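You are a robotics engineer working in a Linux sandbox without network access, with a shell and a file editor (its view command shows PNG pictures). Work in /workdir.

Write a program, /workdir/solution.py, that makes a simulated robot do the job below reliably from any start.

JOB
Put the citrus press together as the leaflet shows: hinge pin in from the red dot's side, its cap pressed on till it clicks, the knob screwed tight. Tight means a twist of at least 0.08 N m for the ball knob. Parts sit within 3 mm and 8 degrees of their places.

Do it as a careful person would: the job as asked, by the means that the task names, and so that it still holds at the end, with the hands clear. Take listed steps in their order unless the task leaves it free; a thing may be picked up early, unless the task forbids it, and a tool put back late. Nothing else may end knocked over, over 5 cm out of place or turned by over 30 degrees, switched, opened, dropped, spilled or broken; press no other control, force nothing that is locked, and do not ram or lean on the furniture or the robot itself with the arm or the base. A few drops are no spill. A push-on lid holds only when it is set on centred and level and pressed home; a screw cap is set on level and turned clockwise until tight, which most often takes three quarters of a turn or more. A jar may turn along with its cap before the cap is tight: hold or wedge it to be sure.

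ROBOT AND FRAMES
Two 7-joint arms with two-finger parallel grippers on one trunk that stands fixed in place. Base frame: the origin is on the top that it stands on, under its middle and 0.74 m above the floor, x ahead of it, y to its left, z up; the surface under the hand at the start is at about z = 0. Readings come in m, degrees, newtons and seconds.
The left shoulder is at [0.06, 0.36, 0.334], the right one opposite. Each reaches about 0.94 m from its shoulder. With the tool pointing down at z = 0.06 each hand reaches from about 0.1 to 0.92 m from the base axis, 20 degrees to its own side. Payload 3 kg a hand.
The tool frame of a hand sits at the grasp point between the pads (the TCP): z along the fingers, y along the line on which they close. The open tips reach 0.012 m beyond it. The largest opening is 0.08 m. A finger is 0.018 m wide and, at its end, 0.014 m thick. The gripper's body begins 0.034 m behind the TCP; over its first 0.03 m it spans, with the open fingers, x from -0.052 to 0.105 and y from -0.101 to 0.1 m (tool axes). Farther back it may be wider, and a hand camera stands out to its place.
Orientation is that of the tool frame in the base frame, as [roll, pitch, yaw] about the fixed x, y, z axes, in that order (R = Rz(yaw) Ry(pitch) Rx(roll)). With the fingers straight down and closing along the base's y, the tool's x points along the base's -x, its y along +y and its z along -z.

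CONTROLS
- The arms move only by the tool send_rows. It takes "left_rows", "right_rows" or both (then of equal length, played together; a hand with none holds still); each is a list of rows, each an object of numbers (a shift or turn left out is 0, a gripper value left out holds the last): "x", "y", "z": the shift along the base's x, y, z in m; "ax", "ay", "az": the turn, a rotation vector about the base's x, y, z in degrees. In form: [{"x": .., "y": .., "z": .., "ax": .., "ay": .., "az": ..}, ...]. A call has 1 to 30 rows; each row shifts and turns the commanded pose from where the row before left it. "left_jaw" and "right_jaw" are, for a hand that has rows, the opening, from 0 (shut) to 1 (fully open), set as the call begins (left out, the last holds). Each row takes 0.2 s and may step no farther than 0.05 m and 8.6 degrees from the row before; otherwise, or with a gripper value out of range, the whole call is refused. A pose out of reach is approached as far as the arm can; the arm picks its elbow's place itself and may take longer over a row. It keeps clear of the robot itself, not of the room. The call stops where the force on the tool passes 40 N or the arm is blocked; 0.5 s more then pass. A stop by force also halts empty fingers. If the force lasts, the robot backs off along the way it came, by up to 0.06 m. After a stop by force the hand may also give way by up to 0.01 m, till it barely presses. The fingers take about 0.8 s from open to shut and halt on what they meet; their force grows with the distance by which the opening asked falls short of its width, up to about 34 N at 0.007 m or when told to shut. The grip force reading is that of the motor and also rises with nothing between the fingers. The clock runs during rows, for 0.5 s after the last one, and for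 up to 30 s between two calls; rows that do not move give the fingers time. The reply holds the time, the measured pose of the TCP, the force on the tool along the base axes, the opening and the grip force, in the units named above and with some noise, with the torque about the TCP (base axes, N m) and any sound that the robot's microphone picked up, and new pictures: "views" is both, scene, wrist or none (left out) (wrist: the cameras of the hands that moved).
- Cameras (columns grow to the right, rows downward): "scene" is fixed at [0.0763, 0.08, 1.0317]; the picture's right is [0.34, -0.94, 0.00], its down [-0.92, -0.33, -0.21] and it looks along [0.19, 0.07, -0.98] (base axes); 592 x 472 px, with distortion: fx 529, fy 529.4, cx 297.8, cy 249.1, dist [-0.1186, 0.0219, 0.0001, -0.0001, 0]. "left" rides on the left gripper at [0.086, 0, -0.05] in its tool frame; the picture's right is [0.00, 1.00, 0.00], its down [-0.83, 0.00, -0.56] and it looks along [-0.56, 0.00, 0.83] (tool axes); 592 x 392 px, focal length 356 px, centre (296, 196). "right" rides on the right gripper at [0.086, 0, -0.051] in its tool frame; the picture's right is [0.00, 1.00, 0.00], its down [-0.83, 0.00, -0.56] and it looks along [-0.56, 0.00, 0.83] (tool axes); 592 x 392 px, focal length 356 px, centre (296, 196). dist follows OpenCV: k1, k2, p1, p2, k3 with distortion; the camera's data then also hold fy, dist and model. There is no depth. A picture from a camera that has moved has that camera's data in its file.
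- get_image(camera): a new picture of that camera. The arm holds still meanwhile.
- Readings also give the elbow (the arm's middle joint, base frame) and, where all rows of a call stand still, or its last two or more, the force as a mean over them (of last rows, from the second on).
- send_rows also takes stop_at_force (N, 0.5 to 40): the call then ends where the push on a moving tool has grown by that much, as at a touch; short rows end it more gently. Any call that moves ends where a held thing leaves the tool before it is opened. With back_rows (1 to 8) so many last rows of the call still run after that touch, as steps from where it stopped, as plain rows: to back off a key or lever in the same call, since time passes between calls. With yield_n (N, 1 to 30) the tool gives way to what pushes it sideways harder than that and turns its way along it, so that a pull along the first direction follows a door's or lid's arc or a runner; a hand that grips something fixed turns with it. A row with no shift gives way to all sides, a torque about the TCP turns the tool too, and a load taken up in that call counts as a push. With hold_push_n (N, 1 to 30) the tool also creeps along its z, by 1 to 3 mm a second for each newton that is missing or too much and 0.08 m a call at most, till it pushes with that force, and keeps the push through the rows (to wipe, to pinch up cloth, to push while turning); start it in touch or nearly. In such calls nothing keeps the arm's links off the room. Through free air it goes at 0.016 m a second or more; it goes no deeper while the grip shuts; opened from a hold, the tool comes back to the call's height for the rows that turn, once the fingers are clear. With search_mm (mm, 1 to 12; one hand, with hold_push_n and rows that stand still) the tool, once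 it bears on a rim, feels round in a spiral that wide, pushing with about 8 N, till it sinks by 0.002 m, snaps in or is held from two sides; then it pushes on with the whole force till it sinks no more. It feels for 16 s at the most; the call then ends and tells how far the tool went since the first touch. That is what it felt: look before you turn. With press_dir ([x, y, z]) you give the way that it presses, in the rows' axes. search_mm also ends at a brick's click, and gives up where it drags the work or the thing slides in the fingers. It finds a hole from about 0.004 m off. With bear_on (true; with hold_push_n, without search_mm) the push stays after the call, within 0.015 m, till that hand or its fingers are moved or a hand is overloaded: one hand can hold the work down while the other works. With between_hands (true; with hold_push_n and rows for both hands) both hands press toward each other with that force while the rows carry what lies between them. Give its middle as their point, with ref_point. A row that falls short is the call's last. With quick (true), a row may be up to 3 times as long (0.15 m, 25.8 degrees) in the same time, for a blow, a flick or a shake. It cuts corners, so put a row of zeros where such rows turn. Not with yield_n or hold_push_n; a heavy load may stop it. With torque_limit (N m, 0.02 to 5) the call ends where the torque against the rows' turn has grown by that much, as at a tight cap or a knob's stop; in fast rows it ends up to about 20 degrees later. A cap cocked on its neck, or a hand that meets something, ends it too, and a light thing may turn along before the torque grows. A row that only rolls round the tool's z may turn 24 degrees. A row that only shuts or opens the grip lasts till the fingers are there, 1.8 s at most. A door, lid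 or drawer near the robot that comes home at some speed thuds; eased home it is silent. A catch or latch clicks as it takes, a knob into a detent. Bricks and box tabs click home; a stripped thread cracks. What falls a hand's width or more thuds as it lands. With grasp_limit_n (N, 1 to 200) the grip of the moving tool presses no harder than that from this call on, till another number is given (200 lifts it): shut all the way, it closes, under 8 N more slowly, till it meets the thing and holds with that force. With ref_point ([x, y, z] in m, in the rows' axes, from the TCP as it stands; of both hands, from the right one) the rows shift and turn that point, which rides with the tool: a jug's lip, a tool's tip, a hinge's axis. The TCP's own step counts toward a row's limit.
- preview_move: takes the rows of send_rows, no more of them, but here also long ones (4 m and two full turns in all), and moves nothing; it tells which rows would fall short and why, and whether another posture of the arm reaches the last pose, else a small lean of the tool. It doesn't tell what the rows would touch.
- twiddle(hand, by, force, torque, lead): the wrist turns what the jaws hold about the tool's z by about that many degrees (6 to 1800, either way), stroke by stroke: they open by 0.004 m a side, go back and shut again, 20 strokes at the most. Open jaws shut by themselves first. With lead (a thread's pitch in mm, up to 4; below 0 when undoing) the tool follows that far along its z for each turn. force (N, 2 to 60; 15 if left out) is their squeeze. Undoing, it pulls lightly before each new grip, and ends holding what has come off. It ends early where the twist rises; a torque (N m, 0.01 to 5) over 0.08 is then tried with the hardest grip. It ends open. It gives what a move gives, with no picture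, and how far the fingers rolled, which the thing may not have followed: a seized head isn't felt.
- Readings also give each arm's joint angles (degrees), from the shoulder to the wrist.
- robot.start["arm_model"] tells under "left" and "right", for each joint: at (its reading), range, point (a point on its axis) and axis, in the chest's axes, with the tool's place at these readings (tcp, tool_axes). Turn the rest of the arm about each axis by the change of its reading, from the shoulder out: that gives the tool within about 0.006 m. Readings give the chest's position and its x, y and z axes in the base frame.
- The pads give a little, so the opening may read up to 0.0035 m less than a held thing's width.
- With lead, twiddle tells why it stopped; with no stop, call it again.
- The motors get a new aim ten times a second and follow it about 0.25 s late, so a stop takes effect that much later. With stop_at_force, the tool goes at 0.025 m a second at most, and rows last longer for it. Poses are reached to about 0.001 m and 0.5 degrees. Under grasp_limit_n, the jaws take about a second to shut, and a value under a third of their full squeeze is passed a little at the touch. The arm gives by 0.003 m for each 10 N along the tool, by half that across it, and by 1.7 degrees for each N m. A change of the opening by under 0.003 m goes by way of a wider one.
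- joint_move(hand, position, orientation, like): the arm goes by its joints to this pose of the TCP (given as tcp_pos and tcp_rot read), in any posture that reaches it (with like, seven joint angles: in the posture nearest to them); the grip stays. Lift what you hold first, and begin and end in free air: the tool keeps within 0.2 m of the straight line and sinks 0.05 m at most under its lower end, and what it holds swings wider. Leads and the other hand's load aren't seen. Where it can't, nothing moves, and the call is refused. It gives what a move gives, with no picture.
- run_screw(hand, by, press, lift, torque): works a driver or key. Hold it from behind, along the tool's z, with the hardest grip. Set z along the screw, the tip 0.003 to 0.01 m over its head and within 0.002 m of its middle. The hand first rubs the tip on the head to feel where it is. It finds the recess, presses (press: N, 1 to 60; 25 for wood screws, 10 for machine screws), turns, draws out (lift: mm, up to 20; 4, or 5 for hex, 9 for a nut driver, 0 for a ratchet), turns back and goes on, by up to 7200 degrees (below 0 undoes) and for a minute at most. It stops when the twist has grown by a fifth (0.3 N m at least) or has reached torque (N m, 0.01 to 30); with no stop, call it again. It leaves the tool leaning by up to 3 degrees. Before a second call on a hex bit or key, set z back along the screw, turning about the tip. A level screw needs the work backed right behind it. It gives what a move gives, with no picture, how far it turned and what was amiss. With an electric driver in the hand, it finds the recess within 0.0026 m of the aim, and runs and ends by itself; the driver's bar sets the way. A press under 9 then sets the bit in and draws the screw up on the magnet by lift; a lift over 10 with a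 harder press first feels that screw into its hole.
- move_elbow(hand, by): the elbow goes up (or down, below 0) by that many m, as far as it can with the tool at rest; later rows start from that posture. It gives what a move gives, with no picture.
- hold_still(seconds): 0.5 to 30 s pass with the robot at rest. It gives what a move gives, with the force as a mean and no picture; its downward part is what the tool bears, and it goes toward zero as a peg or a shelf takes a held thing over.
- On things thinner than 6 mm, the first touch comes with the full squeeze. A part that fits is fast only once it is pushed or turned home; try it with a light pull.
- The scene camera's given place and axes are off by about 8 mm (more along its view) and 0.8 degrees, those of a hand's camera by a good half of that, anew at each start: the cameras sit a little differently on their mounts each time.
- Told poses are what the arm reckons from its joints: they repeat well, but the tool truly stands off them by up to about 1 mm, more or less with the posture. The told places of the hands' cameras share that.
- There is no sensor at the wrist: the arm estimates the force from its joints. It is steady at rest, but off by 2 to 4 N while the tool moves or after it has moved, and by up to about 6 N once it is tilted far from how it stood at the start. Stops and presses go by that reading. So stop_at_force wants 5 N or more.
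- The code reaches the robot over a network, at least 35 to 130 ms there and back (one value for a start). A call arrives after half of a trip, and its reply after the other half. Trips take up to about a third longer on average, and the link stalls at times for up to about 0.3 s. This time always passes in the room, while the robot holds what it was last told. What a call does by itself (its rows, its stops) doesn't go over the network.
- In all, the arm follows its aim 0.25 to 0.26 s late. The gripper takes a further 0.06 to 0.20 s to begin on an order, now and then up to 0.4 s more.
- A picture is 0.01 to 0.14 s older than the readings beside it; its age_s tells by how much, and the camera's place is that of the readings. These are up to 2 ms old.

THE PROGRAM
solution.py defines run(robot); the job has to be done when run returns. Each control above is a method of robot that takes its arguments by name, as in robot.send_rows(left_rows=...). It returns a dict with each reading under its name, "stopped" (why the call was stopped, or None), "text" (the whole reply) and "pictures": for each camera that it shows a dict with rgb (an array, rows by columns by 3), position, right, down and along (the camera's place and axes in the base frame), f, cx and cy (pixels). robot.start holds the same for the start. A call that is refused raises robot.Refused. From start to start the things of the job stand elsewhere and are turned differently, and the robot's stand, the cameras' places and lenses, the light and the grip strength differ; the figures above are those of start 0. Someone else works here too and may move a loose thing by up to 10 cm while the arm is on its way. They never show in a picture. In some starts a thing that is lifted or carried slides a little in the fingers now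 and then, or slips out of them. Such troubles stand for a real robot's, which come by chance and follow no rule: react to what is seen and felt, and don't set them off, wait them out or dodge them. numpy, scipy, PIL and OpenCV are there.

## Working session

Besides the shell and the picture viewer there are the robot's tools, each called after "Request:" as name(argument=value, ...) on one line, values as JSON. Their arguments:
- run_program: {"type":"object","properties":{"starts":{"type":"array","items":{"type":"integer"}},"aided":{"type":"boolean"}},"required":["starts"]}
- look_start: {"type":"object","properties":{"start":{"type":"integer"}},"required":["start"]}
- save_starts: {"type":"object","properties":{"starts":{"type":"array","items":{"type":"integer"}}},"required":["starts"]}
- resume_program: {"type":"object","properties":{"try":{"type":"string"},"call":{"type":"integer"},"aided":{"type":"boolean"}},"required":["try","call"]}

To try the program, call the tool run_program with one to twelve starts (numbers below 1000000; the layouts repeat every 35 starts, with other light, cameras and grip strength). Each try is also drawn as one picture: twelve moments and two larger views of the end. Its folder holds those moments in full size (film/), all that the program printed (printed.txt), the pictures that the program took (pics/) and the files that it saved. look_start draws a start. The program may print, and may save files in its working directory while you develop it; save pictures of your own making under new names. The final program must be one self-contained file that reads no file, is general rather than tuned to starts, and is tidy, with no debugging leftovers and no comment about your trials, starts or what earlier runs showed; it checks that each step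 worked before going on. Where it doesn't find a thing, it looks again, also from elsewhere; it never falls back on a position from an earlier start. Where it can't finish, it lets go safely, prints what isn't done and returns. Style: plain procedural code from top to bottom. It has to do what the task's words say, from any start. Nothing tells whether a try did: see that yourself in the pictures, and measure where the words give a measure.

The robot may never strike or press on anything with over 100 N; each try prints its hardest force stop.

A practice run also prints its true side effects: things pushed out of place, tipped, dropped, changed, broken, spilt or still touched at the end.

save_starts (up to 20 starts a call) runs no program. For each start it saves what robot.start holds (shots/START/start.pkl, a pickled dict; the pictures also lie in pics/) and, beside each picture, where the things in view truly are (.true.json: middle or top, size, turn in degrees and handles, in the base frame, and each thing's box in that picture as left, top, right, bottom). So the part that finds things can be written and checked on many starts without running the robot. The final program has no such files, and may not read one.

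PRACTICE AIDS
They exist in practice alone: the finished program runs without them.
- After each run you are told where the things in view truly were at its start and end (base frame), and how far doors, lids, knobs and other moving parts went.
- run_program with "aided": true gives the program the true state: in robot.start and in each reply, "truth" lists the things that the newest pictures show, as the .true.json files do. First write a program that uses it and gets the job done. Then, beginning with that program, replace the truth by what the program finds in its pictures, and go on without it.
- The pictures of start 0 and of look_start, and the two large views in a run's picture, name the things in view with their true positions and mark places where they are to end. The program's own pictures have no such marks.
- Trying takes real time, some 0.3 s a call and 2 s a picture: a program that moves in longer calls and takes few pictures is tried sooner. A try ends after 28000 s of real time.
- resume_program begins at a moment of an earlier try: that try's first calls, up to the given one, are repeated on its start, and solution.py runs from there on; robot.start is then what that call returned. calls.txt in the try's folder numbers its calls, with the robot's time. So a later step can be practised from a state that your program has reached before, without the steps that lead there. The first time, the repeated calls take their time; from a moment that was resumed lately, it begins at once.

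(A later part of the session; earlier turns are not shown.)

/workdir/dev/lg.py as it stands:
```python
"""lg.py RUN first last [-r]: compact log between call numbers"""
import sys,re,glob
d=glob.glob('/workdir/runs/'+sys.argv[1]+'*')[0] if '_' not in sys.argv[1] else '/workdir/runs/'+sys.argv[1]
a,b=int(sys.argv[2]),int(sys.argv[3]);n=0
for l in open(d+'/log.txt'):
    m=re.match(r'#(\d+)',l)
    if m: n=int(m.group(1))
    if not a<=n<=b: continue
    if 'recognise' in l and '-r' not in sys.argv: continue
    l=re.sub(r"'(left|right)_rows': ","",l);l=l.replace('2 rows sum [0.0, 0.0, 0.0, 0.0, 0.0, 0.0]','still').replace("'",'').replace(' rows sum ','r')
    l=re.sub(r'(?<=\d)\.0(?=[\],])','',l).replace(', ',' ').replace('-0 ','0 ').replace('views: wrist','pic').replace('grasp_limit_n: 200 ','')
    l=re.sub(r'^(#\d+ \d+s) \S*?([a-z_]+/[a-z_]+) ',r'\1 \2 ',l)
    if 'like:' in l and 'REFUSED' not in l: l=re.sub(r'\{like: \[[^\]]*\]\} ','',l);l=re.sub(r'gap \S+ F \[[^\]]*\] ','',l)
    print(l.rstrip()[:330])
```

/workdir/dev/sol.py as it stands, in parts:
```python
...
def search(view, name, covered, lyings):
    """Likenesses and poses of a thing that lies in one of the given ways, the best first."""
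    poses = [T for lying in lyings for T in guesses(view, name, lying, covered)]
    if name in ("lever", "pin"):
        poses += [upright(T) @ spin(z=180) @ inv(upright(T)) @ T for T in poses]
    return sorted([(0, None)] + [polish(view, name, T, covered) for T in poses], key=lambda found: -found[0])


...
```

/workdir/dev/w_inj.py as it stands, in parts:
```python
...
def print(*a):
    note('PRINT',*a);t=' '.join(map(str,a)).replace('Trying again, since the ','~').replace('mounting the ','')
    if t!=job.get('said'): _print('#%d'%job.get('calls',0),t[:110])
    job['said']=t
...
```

```bash
cd /workdir/dev && python3 lg.py 050_start64 295 300 -r | cut -c1-200 | grep -v FIT; python3 - <<'E'
import glob,re
for d in sorted(glob.glob('/workdir/runs/04[179]_*')+glob.glob('/workdir/runs/050_*')):
    try: L=open(d+'/log.txt').read().split('\n')
    except: continue
    plan=''
    for i,l in enumerate(L):
        if '>> plan_slide' in l and 'None' not in l: plan=l[l.index(']')+2:]
        if 'slide_stand/feel' in l:
            J=[x for x in L[:i] if ' J [' in x][-1].split(' J ')[1][:50]
            m=[x for x in L[i+1:i+7] if 'slide_stand/move' in x]
            bad=any('passed its limit' in x for x in m)
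            g=re.search(r'tilt (\[.*\])',plan);g=eval(g.group(1)) if g else [0]*9
            a=re.search(r'from (\[.*?\]) to (\[.*?\])',plan)
            if not a or not m: continue
            A,B=eval(a.group(1)),eval(a.group(2))
            import numpy as np
            y=np.radians(A[3]);R=np.array([[np.cos(y),-np.sin(y)],[np.sin(y),np.cos(y)]])
            st=np.array(eval(re.search(r'sum (\[.*?\])',m[0]).group(1)));n=re.search(r"'(\d+) rows",m[0]).group(1)
            print('BAD' if bad else '   ',d[-11:],l.split()[3],'xaxis',g[0::3],'step in stand',np.round(R.T@st[:2]),'turn',st[5],'rows',n,'z',re.search(r'-> \[.*?, .*?, (.*?)\]',l).group(1),'gap',re.search(r'gap (\S+)',L[i+1]).group(1),J)
E
```

```text
#295 617s swing/hop l -> [218.8 173.3 410.3] J [31 -40 1 143 19 106 33]
#296 618s look_down/look l {still pic} -> [219.1 173.5 410.2] gap 26.5 F [0.9 -0.3 0.8]
  >> search cap 0.80 [141 206 7 136] cpu 0
#297 620s swing/hop l -> [218.4 162.4 447.9] J [35 -29 5 130 13 119 33]
#298 621s swing/hop l -> [254.6 167.3 275.3] J [35 -11 -8 144 22 99 19]
#299 622s swing/hop l -> [231.6 211.1 154.7] J [29 3 -13 154 29 84 9] stopped (left hand): the force on the tool passed its limit at 40 N (the readings are from after the stop); the commanded pose is 
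PRINT Trying again since the left arm was stopped: stopped (left hand): the force on the tool passed its limit at 40 N (the readings are from after the stop); the commanded pose is now the measured on
== advance cap checkpoint 299
#300 624s swing/hop l -> [356.5 158.4 265.8] J [31 0 -10 131 23 95 17]
BAD 041_start29 r xaxis [-0.0, -1.0, -0.3] step in stand [21. 21.] turn -14.9 rows 4 z 152.2 gap 58.8 [50.0, 21.0, -0.0, 106.0, 13.0, 63.0, -137.0] 
BAD 041_start29 r xaxis [-0.0, -1.0, -0.3] step in stand [ 7. 10.] turn -7.6 rows 2 z 152.4 gap 58.8 [70.0, 2.0, -17.0, 135.0, 23.0, 43.0, -102.0] 
    041_start30 r xaxis [-0.0, -1.0, 0.0] step in stand [12. -4.] turn -22.5 rows 4 z 136.5 gap 33.1 [29.0, 22.0, 25.0, 110.0, -12.0, 51.0, -122.0] 
    041_start33 l xaxis [-1.0, 0.0, 0.0] step in stand [49.  5.] turn -22.5 rows 7 z 134.1 gap 24.0 [44.0, -42.0, -59.0, 161.0, -45.0, 54.0, -70.0] 
    041_start33 l xaxis [-0.0, -0.5, 0.9] step in stand [  3. -38.] turn 7.5 rows 5 z 109.8 gap 33.0 [57.0, 12.0, -10.0, 127.0, -37.0, 91.0, -30.0] 
    047_start32 r xaxis [-0.0, -1.0, 0.0] step in stand [19.  3.] turn -22.5 rows 4 z 136.7 gap 33.0 [34.0, 16.0, 21.0, 117.0, -8.0, 48.0, -114.0] 
    047_start32 r xaxis [0.0, 1.0, 0.0] step in stand [20. -4.] turn -22.6 rows 4 z 137.2 gap 33.0 [26.0, 21.0, 39.0, 115.0, -17.0, 50.0, -191.0] 
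    047_start35 r xaxis [-0.0, -1.0, 0.0] step in stand [21. 13.] turn -15.0 rows 4 z 136.3 gap 33.0 [44.0, 20.0, 6.0, 110.0, -2.0, 50.0, -129.0] 
    047_start35 l xaxis [-0.0, -1.0, 0.0] step in stand [9. 1.] turn -15.1 rows 3 z 130.5 gap 23.9 [16.0, 16.0, -9.0, 120.0, 34.0, 98.0, 24.0] 
    047_start39 l xaxis [-0.0, -1.0, 0.0] step in stand [ 6. -9.] turn -15.0 rows 3 z 137.1 gap 33.0 [30.0, -55.0, -56.0, 169.0, -50.0, 62.0, 23.0] 
    047_start40 r xaxis [-1.0, 0.0, 0.0] step in stand [-36.  -8.] turn 14.9 rows 5 z 132.9 gap 24.0 [-10.0, 58.0, 94.0, 134.0, -63.0, 71.0, 29.0] 
BAD 047_start40 r xaxis [-0.0, -1.0, 0.0] step in stand [ -2. -36.] turn -15.0 rows 5 z 136.8 gap 33.1 [-18.0, 21.0, 90.0, 137.0, -29.0, 47.0, -149.0] 
BAD 047_start40 r xaxis [-0.0, -1.0, 0.0] step in stand [ -2. -36.] turn -15.0 rows 5 z 136.8 gap 33.1 [-18.0, 22.0, 90.0, 137.0, -30.0, 47.0, -148.0] 
BAD 047_start40 r xaxis [-0.0, -1.0, 0.0] step in stand [ -1. -36.] turn -15.0 rows 5 z 137.4 gap 33.1 [-17.0, 13.0, 89.0, 137.0, -18.0, 44.0, -155.0] 
BAD 047_start40 r xaxis [-0.0, -1.0, 0.0] step in stand [  8. -29.] turn -14.9 rows 4 z 137.6 gap 33.1 [-9.0, 20.0, 78.0, 132.0, -27.0, 47.0, -137.0] 
    047_start40 l xaxis [0.5, 0.0, 0.9] step in stand [ 20. -24.] turn -15.1 rows 4 z 130.6 gap 24.0 [-0.0, 40.0, 61.0, 108.0, -12.0, 110.0, 29.0] 
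    047_start41 l xaxis [-0.5, 0.0, 0.9] step in stand [ 4. 13.] turn 15.0 rows 3 z 131.0 gap 23.9 [44.0, 8.0, 26.0, 130.0, -10.0, 102.0, -4.0] 
    047_start43 r xaxis [0.0, 1.0, 0.0] step in stand [ -1. -30.] turn 0.0 rows 4 z 136.1 gap 33.0 [38.0, 10.0, 15.0, 124.0, -4.0, 46.0, -125.0] 
    047_start45 r xaxis [0.0, 1.0, 0.0] step in stand [13. -2.] turn -14.9 rows 3 z 137.5 gap 32.9 [49.0, 16.0, 10.0, 116.0, -4.0, 48.0, -168.0] 
    049_start47 r xaxis [0.0, 1.0, 0.0] step in stand [-11. -22.] turn -15.0 rows 4 z 136.2 gap 33.0 [-42.0, 26.0, 111.0, 148.0, -34.0, 47.0, 33.0] 
    049_start49 r xaxis [0.0, 1.0, 0.0] step in stand [ 8. -4.] turn 7.4 rows 2 z 136.7 gap 32.9 [69.0, 23.0, -9.0, 106.0, 5.0, 52.0, -136.0] 
    049_start50 r xaxis [0.0, 1.0, 0.0] step in stand [-4. 22.] turn -0.1 rows 3 z 136.8 gap 33.0 [69.0, 11.0, -11.0, 123.0, 3.0, 46.0, 66.0] 
    049_start54 l xaxis [0.0, 1.0, 0.0] step in stand [ 18. -11.] turn -15.0 rows 3 z 137.0 gap 33.1 [51.0, -26.0, -57.0, 154.0, -32.0, 45.0, -142.0] 
    049_start54 r xaxis [0.0, 1.0, 0.0] step in stand [8. 4.] turn -15.0 rows 3 z 137.3 gap 33.1 [59.0, 46.0, 5.0, 66.0, -4.0, 67.0, -74.0] 
    049_start55 l xaxis [0.0, 1.0, 0.0] step in stand [  7. -15.] turn 0.0 rows 3 z 136.9 gap 33.1 [8.0, -6.0, 21.0, 145.0, 3.0, 41.0, -150.0] 
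    049_start56 r xaxis [-0.0, -1.0, 0.0] step in stand [-29.  -1.] turn 15.0 rows 4 z 137.2 gap 33.0 [39.0, 11.0, 13.0, 124.0, -4.0, 45.0, -39.0] 
    049_start58 r xaxis [0.0, 1.0, 0.0] step in stand [-15. -20.] turn 22.5 rows 4 z 137.0 gap 33.0 [-27.0, 7.0, 93.0, 138.0, -10.0, 42.0, 63.0] 
    050_start59 l xaxis [0.0, 1.0, 0.0] step in stand [  0. -15.] turn 0.0 rows 2 z 137.0 gap 33.1 [42.0, 2.0, -3.0, 136.0, -0.0, 42.0, -53.0] 
    050_start62 l xaxis [-0.5, 0.0, 0.9] step in stand [ 25. -10.] turn 22.5 rows 4 z 131.0 gap 24.1 [65.0, -4.0, -21.0, 147.0, -44.0, 87.0, -27.0] 
    050_start63 r xaxis [-0.0, -1.0, 0.0] step in stand [-2. -2.] turn -15.0 rows 3 z 137.1 gap 33.0 [58.0, 16.0, -2.0, 115.0, 1.0, 48.0, -33.0] 
    050_start63 r xaxis [0.0, 1.0, 0.0] step in stand [-6. -9.] turn -7.6 rows 2 z 137.0 gap 33.0 [54.0, 25.0, 7.0, 103.0, -3.0, 53.0, -175.0] 
    050_start65 r xaxis [-0.0, -1.0, 0.0] step in stand [12. -4.] turn -22.4 rows 4 z 137.8 gap 33.0 [39.0, 21.0, 15.0, 109.0, -7.0, 51.0, -126.0] 
BAD 050_start65 l xaxis [0.0, 1.0, 0.0] step in stand [ -1. -23.] turn -0.1 rows 3 z 136.9 gap 33.0 [18.0, -15.0, 15.0, 154.0, 6.0, 40.0, -60.0] 
    050_start66 l xaxis [0.0, 1.0, 0.0] step in stand [ 12. -17.] turn -7.7 rows 3 z 137.3 gap 32.9 [24.0, -6.0, 10.0, 145.0, 1.0, 41.0, -139.0] 
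    050_start68 l xaxis [-0.0, -1.0, 0.0] step in stand [49.  5.] turn -22.5 rows 7 z 137.2 gap 33.0 [-40.0, -45.0, 45.0, 170.0, 39.0, 53.0, -34.0] 
    050_start68 l xaxis [-0.0, -0.5, 0.9] step in stand [  2. -30.] turn 0.0 rows 4 z 110.4 gap 33.0 [57.0, 12.0, -9.0, 126.0, -37.0, 91.0, -30.0] 
BAD 050_start89 l xaxis [0.0, 1.0, 0.0] step in stand [ 18. -12.] turn -7.5 rows 3 z 136.6 gap 33.0 [-2.0, -15.0, -2.0, 155.0, -0.0, 40.0, -164.0] 
    050_start89 l xaxis [0.0, 1.0, 0.0] step in stand [ 18. -11.] turn -15.0 rows 3 z 136.7 gap 33.0 [53.0, -28.0, -59.0, 154.0, -34.0, 46.0, -140.0] 
BAD 050_start89 r xaxis [0.0, 1.0, 0.0] step in stand [13. -2.] turn -15.0 rows 3 z 136.4 gap 33.0 [55.0, 46.0, 11.0, 68.0, -9.0, 67.0, -74.0] 
    050_start89 r xaxis [0.0, 1.0, 0.0] step in stand [13. -2.] turn -15.0 rows 3 z 136.9 gap 33.0 [55.0, 46.0, 11.0, 68.0, -9.0, 67.0, -75.0] 
    050_start92 l xaxis [-0.5, 0.0, 0.9] step in stand [ -7. -21.] turn 14.9 rows 3 z 131.5 gap 24.2 [-1.0, 8.0, 39.0, 134.0, -45.0, 91.0, -27.0] 
```

```bash
cd /workdir/dev && grep -n "def load_view\|def views_of\|def restore_view\|def fat" -A8 *.py | grep -v "^sol.py" | head -30; cat t_cal2.py | head -30; python3 - <<'E'
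import glob,re
for d in sorted(glob.glob('/workdir/runs/04[79]_*')+glob.glob('/workdir/runs/050_*')):
    L=open(d+'/log.txt').read()
    print(d[-11:],re.findall(r'find_table (\[.*?\])',L),[re.sub(r'\.0','',x) for x in re.findall(r'find_leaflets (\[.*\]) cpu',L)][-1])
E
```

```text
t_det.py:6:def views_of(f):
t_det.py-7-    d=pickle.load(open(f,'rb'));return d['layout'],[revive(v) for v in d['views']]
t_det.py-8-if __name__=='__main__':
t_det.py-9-  for f in sorted(glob.glob('/workdir/runs/012*/survey.pkl')+glob.glob('/workdir/runs/008_start0/survey.pkl'))[int(sys.argv[1]):int(sys.argv[2])]:
t_det.py-10-    s,views=views_of(f);setup(s);true=dict(job['at']);L=from_truth(layouts.truth(s).values())['leaflet'];job['eye']={h:inv(CAMERA) for h in SIDE};out=[]
t_det.py-11-    t0=time.time();job['table']=find_table(views);Ls=find_leaflets(views);job['clutter']=sum([leaflet_hull(T) for T in Ls],[])
t_det.py-12-    f3=lambda T:'%d,%d,%.0f'%(*T[:2,3],yaw_of(T));print(s,'table',np.round(job['table']),'leaflet',f3(L),'found',*map(f3,Ls),'%.0fs'%(time.time()-t0))
t_det.py-13-    for n in COLOUR:
t_det.py-14-        t0=time.time();good=[];bad=[0];rests=''
--
t_ins.py:6:def views_of(d):
t_ins.py-7-    showfit.DIR[0]=d;V={}
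t_ins.py-8-    for views,*_ in pickle.load(open(d+'/fits.pkl','rb')):
t_ins.py-9-        for v in views: V[int(re.findall(r'\d+',v['file'])[0])]=v
t_ins.py-10-    return V
t_ins.py-11-def load_cp(d,call):
t_ins.py-12-    c=max(int(re.findall(r'\d+',f)[-1]) for f in glob.glob(d+'/cp_*.pkl') if int(re.findall(r'\d+',f)[-1])<call)
t_ins.py-13-    job.clear();job.update(pickle.load(open(d+'/cp_%d.pkl'%c,'rb')))
t_ins.py-14-def stand_of(v):
import sys,pickle,time,glob
import sol,showfit
from sol import *
for run in sys.argv[1:]:
    d='/workdir/runs/'+run;showfit.DIR[0]=d;F=pickle.load(open(d+'/fits.pkl','rb'))
    for i,(views,names,spread,w,s0,(st,seen)) in enumerate(F[:6]):
        if 'lens' not in spread or i%2==0: continue
        job.clear();job.update(mounted=['stand'],held=None,holder=None)
        V=[showfit.revive(v) for v in views];hand=V[0]['hand']
        ch=[c for n,c in V[0]['things'] if n=='stand'][0]
        job['at']={'stand':ch[4]};job['eye']={hand:ch[1]};it=iter(V);sol.look_at_stand=lambda *a:[v for v in [next(it,None)] if v]
        last={};f0=fit
        def f(*a,**k):
            r=f0(*a,**k);last[len(a[1])]=max([r,last.get(len(a[1]),r)],key=edges_seen);return r
        sol.fit=f;t=time.process_time()
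        try: calibrate(hand);r='ok'
        except Trouble as e: r='FAIL'
        sol.fit=f0
        new=np.concatenate(difference(np.eye(4),job['eye'][hand]@inv(ch[1])))
        print(run,i,hand,r,'old',np.round(st['lens'],2),'%.2f %.2f'%(seen['stand'],seen['pad']),'new-old',np.round(new-st['lens'],2),'%.2f %.2f'%(last[2][1]['stand'],last[2][1]['pad']),np.round(last[2][0]['stand'][[0,1,5]],1),'cpu %.0f'%(time.process_time()-t),flush=True)
047_start32 ['[-574.0, 449.0]', '[-582.0, 446.0]'] [[481, 112, 0, 0], [478, -410, 0, -1]]
047_start35 ['[-572.0, 446.0]', '[-564.0, 444.0]'] [[526, 82, 0, 1], [526, -410, 0, -1]]
047_start36 ['[-572.0, 540.0]', '[-578.0, 539.0]'] [[526, 242, 0, 1], [526, -352, 0, -1]]
047_start37 ['[-460.0, 746.0]', '[-460.0, 744.0]', '[-458.0, 744.0]', '[-460.0, 744.0]', '[-460.0, 744.0]', '[-460.0, 746.0]', '[-460.0, 746.0]', '[-458.0, 746.0]', '[-460.0, 744.0]', '[-460.0, 746.0]', '[-458.0, 744.0]', '[-458.0, 746.0]', '[-460.0, 744.0]', '[-460.0, 746.0]', '[-460.0, 746.0]', '[-460.0, 746.0]', '[-460.0, 746.0]', '[-460.0, 744.0]', '[-460.0, 744.0]', '[-458.0, 744.0]', '[-460.0, 744.0]', '[-460.0, 746.0]'] [[475, -144, 0, 0], [472, 438, 0, 1]]
047_start38 ['[-574.0, 584.0]', '[-570.0, 588.0]'] [[526, 322, 0, -3], [526, -224, 0, -1]]
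047_start39 ['[-408.0, 785.0]', '[-407.0, 788.0]'] [[502, 467, 0, -1], [526, -115, 0, 0]]
047_start40 ['[-574.0, 450.0]', '[-570.0, 450.0]', '[-570.0, 448.0]'] [[463, 202, 0, 1], [478, -392, 0, 0]]
047_start41 ['[-572.0, 443.0]', '[-574.0, 443.0]', '[-563.0, 444.0]'] [[493, 89, 0, 1], [526, -415, 0, 0]]
047_start42 ['[-572.0, 442.0]', '[-575.0, 443.0]', '[-582.0, 443.0]'] [[469, 172, 0, -1], [475, -392, 0, 0]]
047_start43 ['[-570.0, 443.0]', '[-576.0, 443.0]'] [[460, 40, 0, 1], [475, -452, 0, -1]]
047_start44 ['[-572.0, 488.0]', '[-569.0, 492.0]'] [[526, 191, 0, 0], [526, -403, 0, -1]]
047_start45 ['[-575.0, 448.0]', '[-574.0, 444.0]'] [[487, 204, 0, 0], [478, -414, 0, -1]]
049_start46 ['[-572.0, 486.0]', '[-574.0, 491.0]'] [[505, 234, 0, -9], [526, -402, 0, -1]]
049_start47 ['[-574.0, 491.0]', '[-581.0, 492.0]'] [[517, 185, 0, -2], [526, -385, 0, 0]]
049_start49 ['[-574.0, 448.0]', '[-578.0, 444.0]'] [[526, 146, 0, 0], [529, -412, 0, -1]]
049_start50 ['[-574.0, 443.0]', '[-575.0, 442.0]'] [[520, 101, 0, -2], [529, -433, 0, -1]]
049_start51 ['[-574.0, 438.0]', '[-575.0, 443.0]'] [[481, 149, 0, -2], [478, -391, 0, 1]]
049_start52 ['[-574.0, 488.0]', '[-572.0, 492.0]'] [[532, 188, 0, 0], [529, -382, 0, -1]]
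049_start53 ['[-574.0, 443.0]', '[-566.0, 444.0]'] [[529, 194, 0, 2], [529, -412, 0, -1]]
049_start54 ['[-503.0, 686.0]', '[-508.0, 688.0]'] [[532, 330, 0, 0], [526, -210, 0, -1]]
049_start55 ['[-572.0, 490.0]', '[-574.0, 492.0]'] [[511, 180, 0, 0], [526, -402, 0, 0]]
049_start56 ['[-570.0, 492.0]', '[-580.0, 492.0]'] [[481, 150, 0, 0], [475, -390, 0, 0]]
049_start57 ['[-500.0, 686.0]', '[-508.0, 689.0]'] [[529, 396, 0, -1], [526, -204, 0, -1]]
049_start58 ['[-574.0, 438.0]', '[-569.0, 443.0]'] [[454, 143, 0, 2], [478, -391, 0, -1]]
050_start59 ['[-575.0, 491.0]', '[-574.0, 492.0]'] [[526, 204, 0, 0], [526, -384, 0, 0]]
050_start60 ['[-574.0, 494.0]', '[-576.0, 491.0]'] [[529, 124, 0, 2], [529, -398, 0, -1]]
050_start61 ['[-574.0, 490.0]', '[-575.0, 492.0]'] [[535, 191, 0, 1], [526, -403, 0, 0]]
050_start62 ['[-503.0, 686.0]', '[-508.0, 689.0]'] [[529, 396, 0, -2], [526, -204, 0, 0]]
050_start63 ['[-572.0, 488.0]', '[-570.0, 491.0]'] [[508, 124, 0, -8], [529, -398, 0, 0]]
050_start64 ['[-574.0, 440.0]', '[-572.0, 443.0]'] [[478, 170, 0, 0], [475, -412, 0, -1]]
050_start65 ['[-574.0, 496.0]', '[-578.0, 492.0]'] [[526, 236, 0, -1], [529, -382, 0, -1]]
050_start66 ['[-572.0, 444.0]', '[-575.0, 442.0]'] [[529, 167, 0, 1], [523, -391, 0, 0]]
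050_start68 ['[-516.0, 684.0]', '[-508.0, 689.0]'] [[532, 342, 0, -1], [526, -204, 0, 0]]
050_start69 ['[-506.0, 688.0]', '[-508.0, 482.0]'] [[526, -204, 0, 0], [532, 282, 0, 1]]
050_start89 ['[-502.0, 684.0]', '[-506.0, 689.0]'] [[532, 332, 0, 1], [523, -202, 0, 0]]
050_start92 ['[-508.0, 696.0]', '[-508.0, 689.0]'] [[529, 396, 0, -1], [529, -210, 0, 0]]
```

```bash
cd /workdir/dev; ls; wc -l src/*; cat src/i_find*
```

```text
X1.pkl
X2.pkl
__pycache__
base.py
build.py
bundle.py
devtools.py
e1.py
e2.py
e3.py
e4.py
ed.py
explore.py
f1.txt
f2.txt
fake.py
fit0.py
fit1.py
kin.py
layouts.py
lg.py
m1.png
m2.png
mkres.sh
montage.py
o1.txt
o2.txt
offline.py
ov.py
refine.py
rt_12.pkl
shapes.py
showfit.py
sol.py
src
st_12_0.pkl
st_2_0.pkl
st_32_0.pkl
st_5_0.pkl
st_7_0.pkl
t_12.py
t_12b.py
t_all.py
t_arm.py
t_cal.py
t_cal2.py
t_cap.py
t_col.py
t_crop.py
t_cup.py
t_cup2.py
t_det.py
t_det2.py
t_dv.py
t_fing.py
t_fp.py
t_hand.py
t_hop.py
t_ins.py
t_k.py
t_kin.py
t_lay.py
t_leaf.py
t_lev.py
t_lev2.py
t_lost.py
t_lug.py
t_map.py
t_names.py
t_near.py
t_pinf.py
t_reach.py
t_ref.py
t_ref1.py
t_ref2.py
t_route.py
t_self.py
t_self2.py
t_self3.py
t_self4.py
t_self5.py
t_st.py
t_stable.py
t_sv.py
t_sv2.py
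t_takes.py
t_why.py
vis.py
w_cap.py
w_cap2.py
w_cap3.py
w_cap4.py
w_cap5.py
w_cap6.py
w_common.py
w_drag.py
w_drop.py
w_full.py
w_inj.py
w_knob.py
w_pin.py
w_probe.py
w_res.py
w_self.py
w_steps.py
w_survey.py
    70 src/a_head.py
   114 src/b_shapes.py
    89 src/c_kin.py
   255 src/d_plan.py
   431 src/e_grasps.py
   177 src/f_move.py
   194 src/g_fit.py
   187 src/h_see.py
   309 src/i_find.py
    65 src/i_lost.py
   313 src/j_steps.py
   107 src/z_run.py
  2311 total

# ---------------------------------------------------------------- finding things on the table

WOOD = np.array([0.62, 0.49, 0.34], np.float32)
COLOUR = {"stand": "green", "funnel": "plain", "lever": "pale", "cup": "plain", "reamer": "yellow", "knob": "red",
          "pin": "pale", "cap": "dark"}
LOOKOUTS = [(220, -60), (380, -170), (380, 200), (220, 230), (310, 560)]
MORE_LOOKOUTS = [(140, 130), (150, 620), (440, 480), (440, 20), (150, -200), (330, -420)]
# Likenesses that are enough from anywhere, and from right above.
SURE, FAIR = 0.68, 0.57
ON_REST = {"pin": shift(17.6, 0, 19.8), "cap": shift(-34, 0, 19.8)}


def colours(view):
    """Masks of the things' colours. The wood of the table tells the colour of the light."""
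    if "colours" not in view:
        rgb = cv2.GaussianBlur(view["rgb"], (0, 0), 0.7) / 255
        hue, fullness, _ = cv2.split(cv2.cvtColor(rgb, cv2.COLOR_RGB2HSV))
        wooden = (hue > 15) & (hue < 50) & (fullness > 0.33)
        if wooden.mean() > 0.05:
            rgb *= WOOD / np.median(rgb[wooden], 0)
        hue, fullness, value = cv2.split(cv2.cvtColor(rgb, cv2.COLOR_RGB2HSV))
        green = (hue > 85) & (hue < 175) & (fullness > 0.16)
        plain = (fullness < np.where(value < 0.3, 0.45, 0.29)) & ~green
        view["colours"] = dict(green=green, plain=plain, pale=plain & (value > 0.3), dark=plain & (value < 0.36),
                               yellow=(hue > 38) & (hue < 60) & (fullness > 0.66),
                               red=((hue < 11) | (hue > 340)) & (fullness > 0.55), brown=(hue < 26) & (value < 0.4))
    return view["colours"]


def camera_of(view):
    """Takes points from the base frame to the camera's."""
    return job["eye"][view["hand"]] @ inv(view["tool"])


def pixels_of(view, points):
    return project(view, apply(camera_of(view), points))


def on_table(view, pixels, height=0):
    eye, pixels = inv(camera_of(view)), np.reshape(pixels, (-1, 2))
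    rays = np.column_stack([(pixels - view["centre"]) / view["f"], np.ones(len(pixels))]) @ eye[:3, :3].T
    return eye[:3, 3] + rays * (height - eye[2, 3]) / np.minimum(rays[:, 2:], -0.05)


def widen(mask, by):
    return cv2.dilate(mask.astype(np.uint8), cv2.getStructuringElement(cv2.MORPH_ELLIPSE, (2 * by + 1,) * 2)) > 0


def cover(view, solids):
    """The pixels that the robot and the given solids cover."""
    mask = np.zeros(view["size"][::-1], np.uint8)
    fingers = np.split(apply(view["tool"], finger_points(view["gap"] - 4) * [1.3, 1.03, 1.05]), 2)
    solids = solids + MAST + arm_foot("left") + arm_foot("right")
    for points in fingers + [cloud([solid], solid[1].max() / 4) for solid in solids]:
        points = apply(camera_of(view), points)
        points = points[points[:, 2] > 25]
        if len(points) > 2:
            cv2.fillConvexPoly(mask, cv2.convexHull(project(view, points).astype(np.int32)), 1)
    return mask > 0


def painted_edges(view, name, covered):
    """The edge maps, less all edges that are covered or do not touch the thing's colour."""
    coloured = widen(colours(view)[COLOUR[name]], 3) if name in COLOUR else True
    return edge_maps(view) * np.pad(coloured & ~covered, 1)


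def silhouette(view, shapes):
    mask = np.zeros(view["size"][::-1], np.uint8)
    for shape, T in shapes:
        corners = np.round(16 * project(view, apply(T, shape["points"]))).astype(np.int32)
        for face in corners[shape["faces"][facing(shape, T)]]:
            cv2.fillConvexPoly(mask, face, 1, shift=4)
    return mask > 0


def likeness(view, name, T, covered):
    """How well a thing at a pose agrees with the picture's edges and colours. What is hidden counts against it."""
    shape = (MESH[name], camera_of(view) @ T)
    others = [(MESH[part], shape[1] @ PLACE[part]) for part in job["mounted"][1:] if name == "stand"]
    points, normals = outline(dict(view, centre=view["centre"] + 300, size=view["size"] + 600), *shape, others, 2)
    if len(points) < 8:
        return 0
    score = edge_score(painted_edges(view, name, covered), project(view, points), normals)
    if name in COLOUR:
        body, known = silhouette(view, [shape]), ~covered & ~silhouette(view, others)
        coloured = colours(view)[COLOUR[name]] & known
        stray = colours(view)["plain"] & known | coloured
        overlap = (body & coloured).sum() / max((body & known | widen(body, 8) & stray).sum(), 1)
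        score = np.sqrt(score * overlap)
    return score


def guesses(view, name, lying, covered):
    """The poses on the table at which a thing's outline meets most edges of its colour."""
    camera, maps = camera_of(view), painted_edges(view, name, covered)
    body = apply(lying, MESH[name]["points"])
    radius, top = np.hypot(body[:, 0], body[:, 1]).max(), 0 if name == "stand" else body[:, 2].max()
    scale = view["f"] / (inv(camera)[2, 3] - top)
    near = widen(colours(view)[COLOUR[name]] & ~covered, int(scale * (25 if name in ("cup", "stand") else 8)))
    spots = on_table(view, 2 * np.argwhere((near & ~covered)[::2, ::2])[:, ::-1], top) * [1, 1, 0]
    spots = spots[(spots[:, 1] > job["table"][0]) & (spots[:, 1] < job["table"][1])]
    if not len(spots):
        return []
    middle = on_table(view, view["centre"])[0]
    steps = ((spots - middle) @ camera[:3, :3].T).astype(np.float32)[:, None]
    best, best_yaw = np.zeros(len(spots)), np.zeros(len(spots))
    same_all_round = name in AXIS and abs(lying[2, AXIS[name]]) > 0.99
    for yaw in [0] if same_all_round else np.arange(0, 360, np.degrees(4 / scale / radius)):
        points, normals = outline(view, MESH[name], camera @ flat(*middle[:2], yaw) @ lying, step=2)
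        chosen = np.arange(len(spots))
        for many in (16, 150):
            some = np.linspace(0, len(points) - 1, many).astype(int)
            score = edge_score(maps, project(view, points[some] + steps[chosen]), normals[some])
            chosen, score = chosen[np.argsort(-score)[:400]], -np.sort(-score)[:400]
        better = score > best[chosen]
        best[chosen[better]], best_yaw[chosen[better]] = score[better], yaw
    found, least = [], max(0.15, 0.6 * best.max())
    while len(found) < 6 and best.max() > least:
        i = best.argmax()
        found.append(flat(*spots[i, :2], best_yaw[i]) @ lying)
        best[np.linalg.norm(spots - spots[i], axis=1) < 14] = 0
    return found


def polish(view, name, T, covered):
    """Fits a thing from a guess, and gives its likeness and its pose."""
    base, lying = upright(T), inv(upright(T)) @ T
    things = [(name, [camera_of(view) @ base, name, lying])]
    things += [(part, [camera_of(view) @ base, name, PLACE[part]]) for part in job["mounted"][1:] if name == "stand"]
    bare = dict(view, things=things)
    state = sweep([bare], name, name, (9, 9, 0), about_z([0]), 1.5)
    state, _ = fit([bare], [name], {name: np.array(ON_TABLE) * 2}, 3, state)
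    T = base @ nudge(state[name]) @ lying
    return likeness(view, name, T, covered), T


def search(view, name, covered, lyings):
    """Likenesses and poses of a thing that lies in one of the given ways, the best first."""
    poses = [T for lying in lyings for T in guesses(view, name, lying, covered)]
    if name in ("lever", "pin"):
        poses += [upright(T) @ spin(z=180) @ inv(upright(T)) @ T for T in poses]
    return sorted([(0, None)] + [polish(view, name, T, covered) for T in poses], key=lambda found: -found[0])


def rest_under(view, name, T, covered):
    """The pose of the rest, if the pin or cap that was found lies on it."""
    x, y, _ = on_table(view, pixels_of(view, T[:3, 3]), ON_REST[name][2, 3])[0]
    yaws = np.arange(0, 360, 4) if name == "cap" else yaw_of(T) + np.arange(-12, 13, 4)
    rests = [flat(x, y, yaw) @ shift(-ON_REST[name][0, 3]) for yaw in yaws]
    score, rest = polish(view, "rest", max(rests, key=lambda R: likeness(view, "rest", R, covered)), covered)
    return rest if score > 0.45 and np.hypot(*(rest @ ON_REST[name])[:2, 3] - (x, y)) < 7 else None


def find_table(views):
    """The y of the table's right and left edges, or of the farthest that the views show."""
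    limits = []
    for side in (-1, 1):
        view = max(views, key=lambda view: side * view["tool"][1, 3])
        ys = np.arange(380, (side * on_table(view, [(8, 196), (584, 196)])[:, 1]).max(), 1.5) * side
        xs, score = np.arange(150, 440, 5), []
        for slope in np.radians(np.arange(-3, 3.1, 0.5)):
            lines = pixels_of(view, np.stack(np.broadcast_arrays(xs, ys[:, None] + slope * (xs - 300), 0), -1))
            across = np.tile((lines[0, -1] - lines[0, 0])[::-1] * [1, -1], (len(xs), 1))
            score.append(edge_score(edge_maps(view), lines, across))
        score = np.max(score, 0)
        limits.append(ys[np.argmax(score > 0.8 * score.max())] if score.max() > 0.42 else ys[-1])
    return limits


def find_leaflets(views):
    """Frames of the boards on the far side of the table: pale within their lower edge, wood before and beside it."""
    along = np.linspace(-202, 202, 21)
    inside = [(x, y, 1.73 * x) for x in (3, 10, 25) for y in along]
    outside = [(x, y, 0) for x in (-4, -10) for y in along]
    outside += [(x, side * y, 0) for x in (4, 12) for y in (218, 228, 240, 255) for side in (1, -1)]
    signs = np.array([1] * len(inside) + [-1] * len(outside))
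    ys = np.arange(job["table"][0] + 100, job["table"][1] - 190, 6)
    spots = np.stack(np.meshgrid(np.arange(400, 600, 3), ys, [0]), -1).reshape(-1, 1, 3)
    yaws = np.arange(-12, 12.1, 1)
    score = np.zeros((len(yaws), len(spots)))
    for view in views:
        paper = np.pad(np.where(colours(view)["plain"], 1, -1) * ~cover(view, []) * ~colours(view)["green"], 1)
        for i, yaw in enumerate(yaws):
            pixels = pixels_of(view, spots + apply(spin(z=yaw), inside + outside))
            x, y = np.moveaxis(np.clip(pixels + 1.5, 0, view["size"] + 1).astype(int), -1, 0)
            score[i] += paper[y, x] @ signs
    found = []
    while score.max() > 45:
        i, j = np.unravel_index(score.argmax(), score.shape)
        found.append(flat(*spots[j, 0, :2], yaws[i]))
        score[:, abs(spots[:, 0, 1] - spots[j, 0, 1]) < 420] = 0
    return found


def find_clutter(views):
    """Solids for all else that stands on the table: closed patches of edges that are no known thing."""
    found = []
    for view in views:
        marks = (edge_maps(view).max(0)[1:-1, 1:-1] > 0.45) | colours(view)["brown"]
        y = on_table(view, np.argwhere(marks | True)[:, ::-1])[:, 1].reshape(marks.shape)
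        marks &= ~widen(cover(view, obstacles()[1:]), 6) & (y > job["table"][0] + 6) & (y < job["table"][1] - 6)
        patches = (~widen(~widen(marks, 3), 3)).astype(np.uint8)
        cv2.drawContours(patches, cv2.findContours(patches, cv2.RETR_EXTERNAL, cv2.CHAIN_APPROX_NONE)[0], -1, 1, -1)
        patches = widen(~widen(patches == 0, 6), 6).astype(np.uint8)
        for patch in cv2.findContours(patches, cv2.RETR_EXTERNAL, cv2.CHAIN_APPROX_NONE)[0]:
            (x, y), sides, yaw = cv2.minAreaRect(on_table(view, patch[:, 0])[:, :2].astype(np.float32))
            (a, b), height = np.array(sides) / 2, min(sides) if min(sides) < 58 else 130
            if min(sides) > 19:
                found.append((np.linalg.norm(patch.mean((0, 1)) - view["centre"]),
                              placed(flat(x, y, yaw), [box(-a, a, -b, b, 0, height)])[0]))
    solids = []
    for _, solid in sorted(found, key=lambda each: each[0]):
        if clearance(solid[0][None, :3, 3] * [1, 1, 0], solids)[0] > 12:
            solids.append(solid)
    return solids


def look_down(x, y):
    """A picture straight down on a place, by whichever hand gets there."""
    poses = [(looking_at(tool((0, 0, 0), heading, 34), (x, y, 0), 500, 0), abs(heading - 180) / 20)
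             for heading in range(90, 271, 15)]
    hands = sorted(SIDE, key=lambda hand: 300 * parked(hand) - SIDE[hand] * y)
    for hand in hands:
        if visit(hand, poses):
            return [look(hand)]
    return []


def recognise(view, name, known):
    """The likeness and pose of a thing in a view, at its last place if it still fits there."""
    covered = cover(view, job["boards"] + [s for other in known for s in placed(job["at"][other], HULL[other])])
    last, score = job["at"].get(name), 0
    if last is not None:
        column, row = (pixels_of(view, apply(last, MIDDLE[name])) + 1).astype(int).clip(0, view["size"] + 1)
        if not np.pad(~widen(cover(view, []), 6), 1)[row, column]:
            return 0, last
        score, T = polish(view, name, last, covered)
        length, angle = apart(T, last)
        if length < 4 and (angle < 4 or name in ROUND + ("cap",)):
            score, T = score + 0.06, last
        if score > SURE:
            return score, T
    found_score, found = search(view, name, covered, [LYING[name]])[0]
    if found_score <= score:
        return score, last if last is None else T
    if name in ON_REST:
        rest = rest_under(view, name, found, covered)
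        found = found if rest is None else rest @ ON_REST[name]
    return found_score, found


def put_at(name, T):
    """Notes a new place. The rest goes along with what lies on it. The cap's open end does not show from above."""
    if name == "stand" and "stand" in job["at"]:
        move_stand(T)
    moved, job["at"][name] = T is not job["at"].get(name), T
    if on_rest(name):
        job["at"]["rest"] = upright(T) @ shift(-ON_REST[name][0, 3])
    elif name == "cap" and moved:
        lose(name, T)
    job["clutter"] = [solid for solid in job["clutter"] if clearance(T[None, :3, 3], [solid])[0] > 0]


def survey(parts=(), views=()):
    """Finds the stand and parts: in the given views, from above where they seem to be, then from all lookouts."""
    missing, been = [name for name in COLOUR if name == "stand" or name in parts], []
    hints = {name: job["at"][name][:2, 3] for name in missing if name in job["at"]}
    while True:
        for name in list(missing) if views else ():
            unsure = missing + ["rest"] + [part for part in job["at"] if on_stand(part) and "stand" in missing]
            known = [other for other in job["at"] if other not in unsure]
            score, T, view = max([(*recognise(view, name, known), view) for view in views], key=lambda each: each[0])
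            if score > SURE or score > FAIR and np.linalg.norm(pixels_of(view, T[:3, 3]) - view["centre"]) < 130:
                put_at(name, T)
                missing.remove(name)
            elif score > FAIR - 0.15:
                hints[name] = T[:2, 3]
            elif name in job["at"] and name != "stand" and score:
                del job["at"][name]
        spots = [(np.clip(hints[name][0] + 40, 150, 440), hints[name][1]) for name in missing if name in hints]
        spots = [spot for spot in spots + LOOKOUTS + MORE_LOOKOUTS
                 if all(np.hypot(*np.subtract(spot, old)) > 50 for old in been)]
        if not spots or not missing:
            break
        been.append(spots[0])
        views = look_down(*spots[0])
    if "stand" in missing:
        raise Trouble("the stand cannot be found")


def explore():
    """Maps the table, finds all things and learns how the cameras sit."""
    job.update(at={}, boards=[], clutter=[box(100, 800, -900, 900, 0, 280)])
    views = [view for spot in LOOKOUTS for view in look_down(*spot)]
    for calibrated in (False, True):
        job["table"] = find_table(views)
        job["boards"] = [solid for T in find_leaflets(views) for solid in leaflet_hull(T)]
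        if calibrated:
            job["clutter"] = []
            survey(COLOUR, views)
        else:
            survey((), views)
            job["clutter"] = [box(100, 800, -900, 900, 0, 135)]
            for hand in sorted(SIDE, key=parked):
                calibrate(hand)
    job["clutter"] = find_clutter(views)
    return True
```

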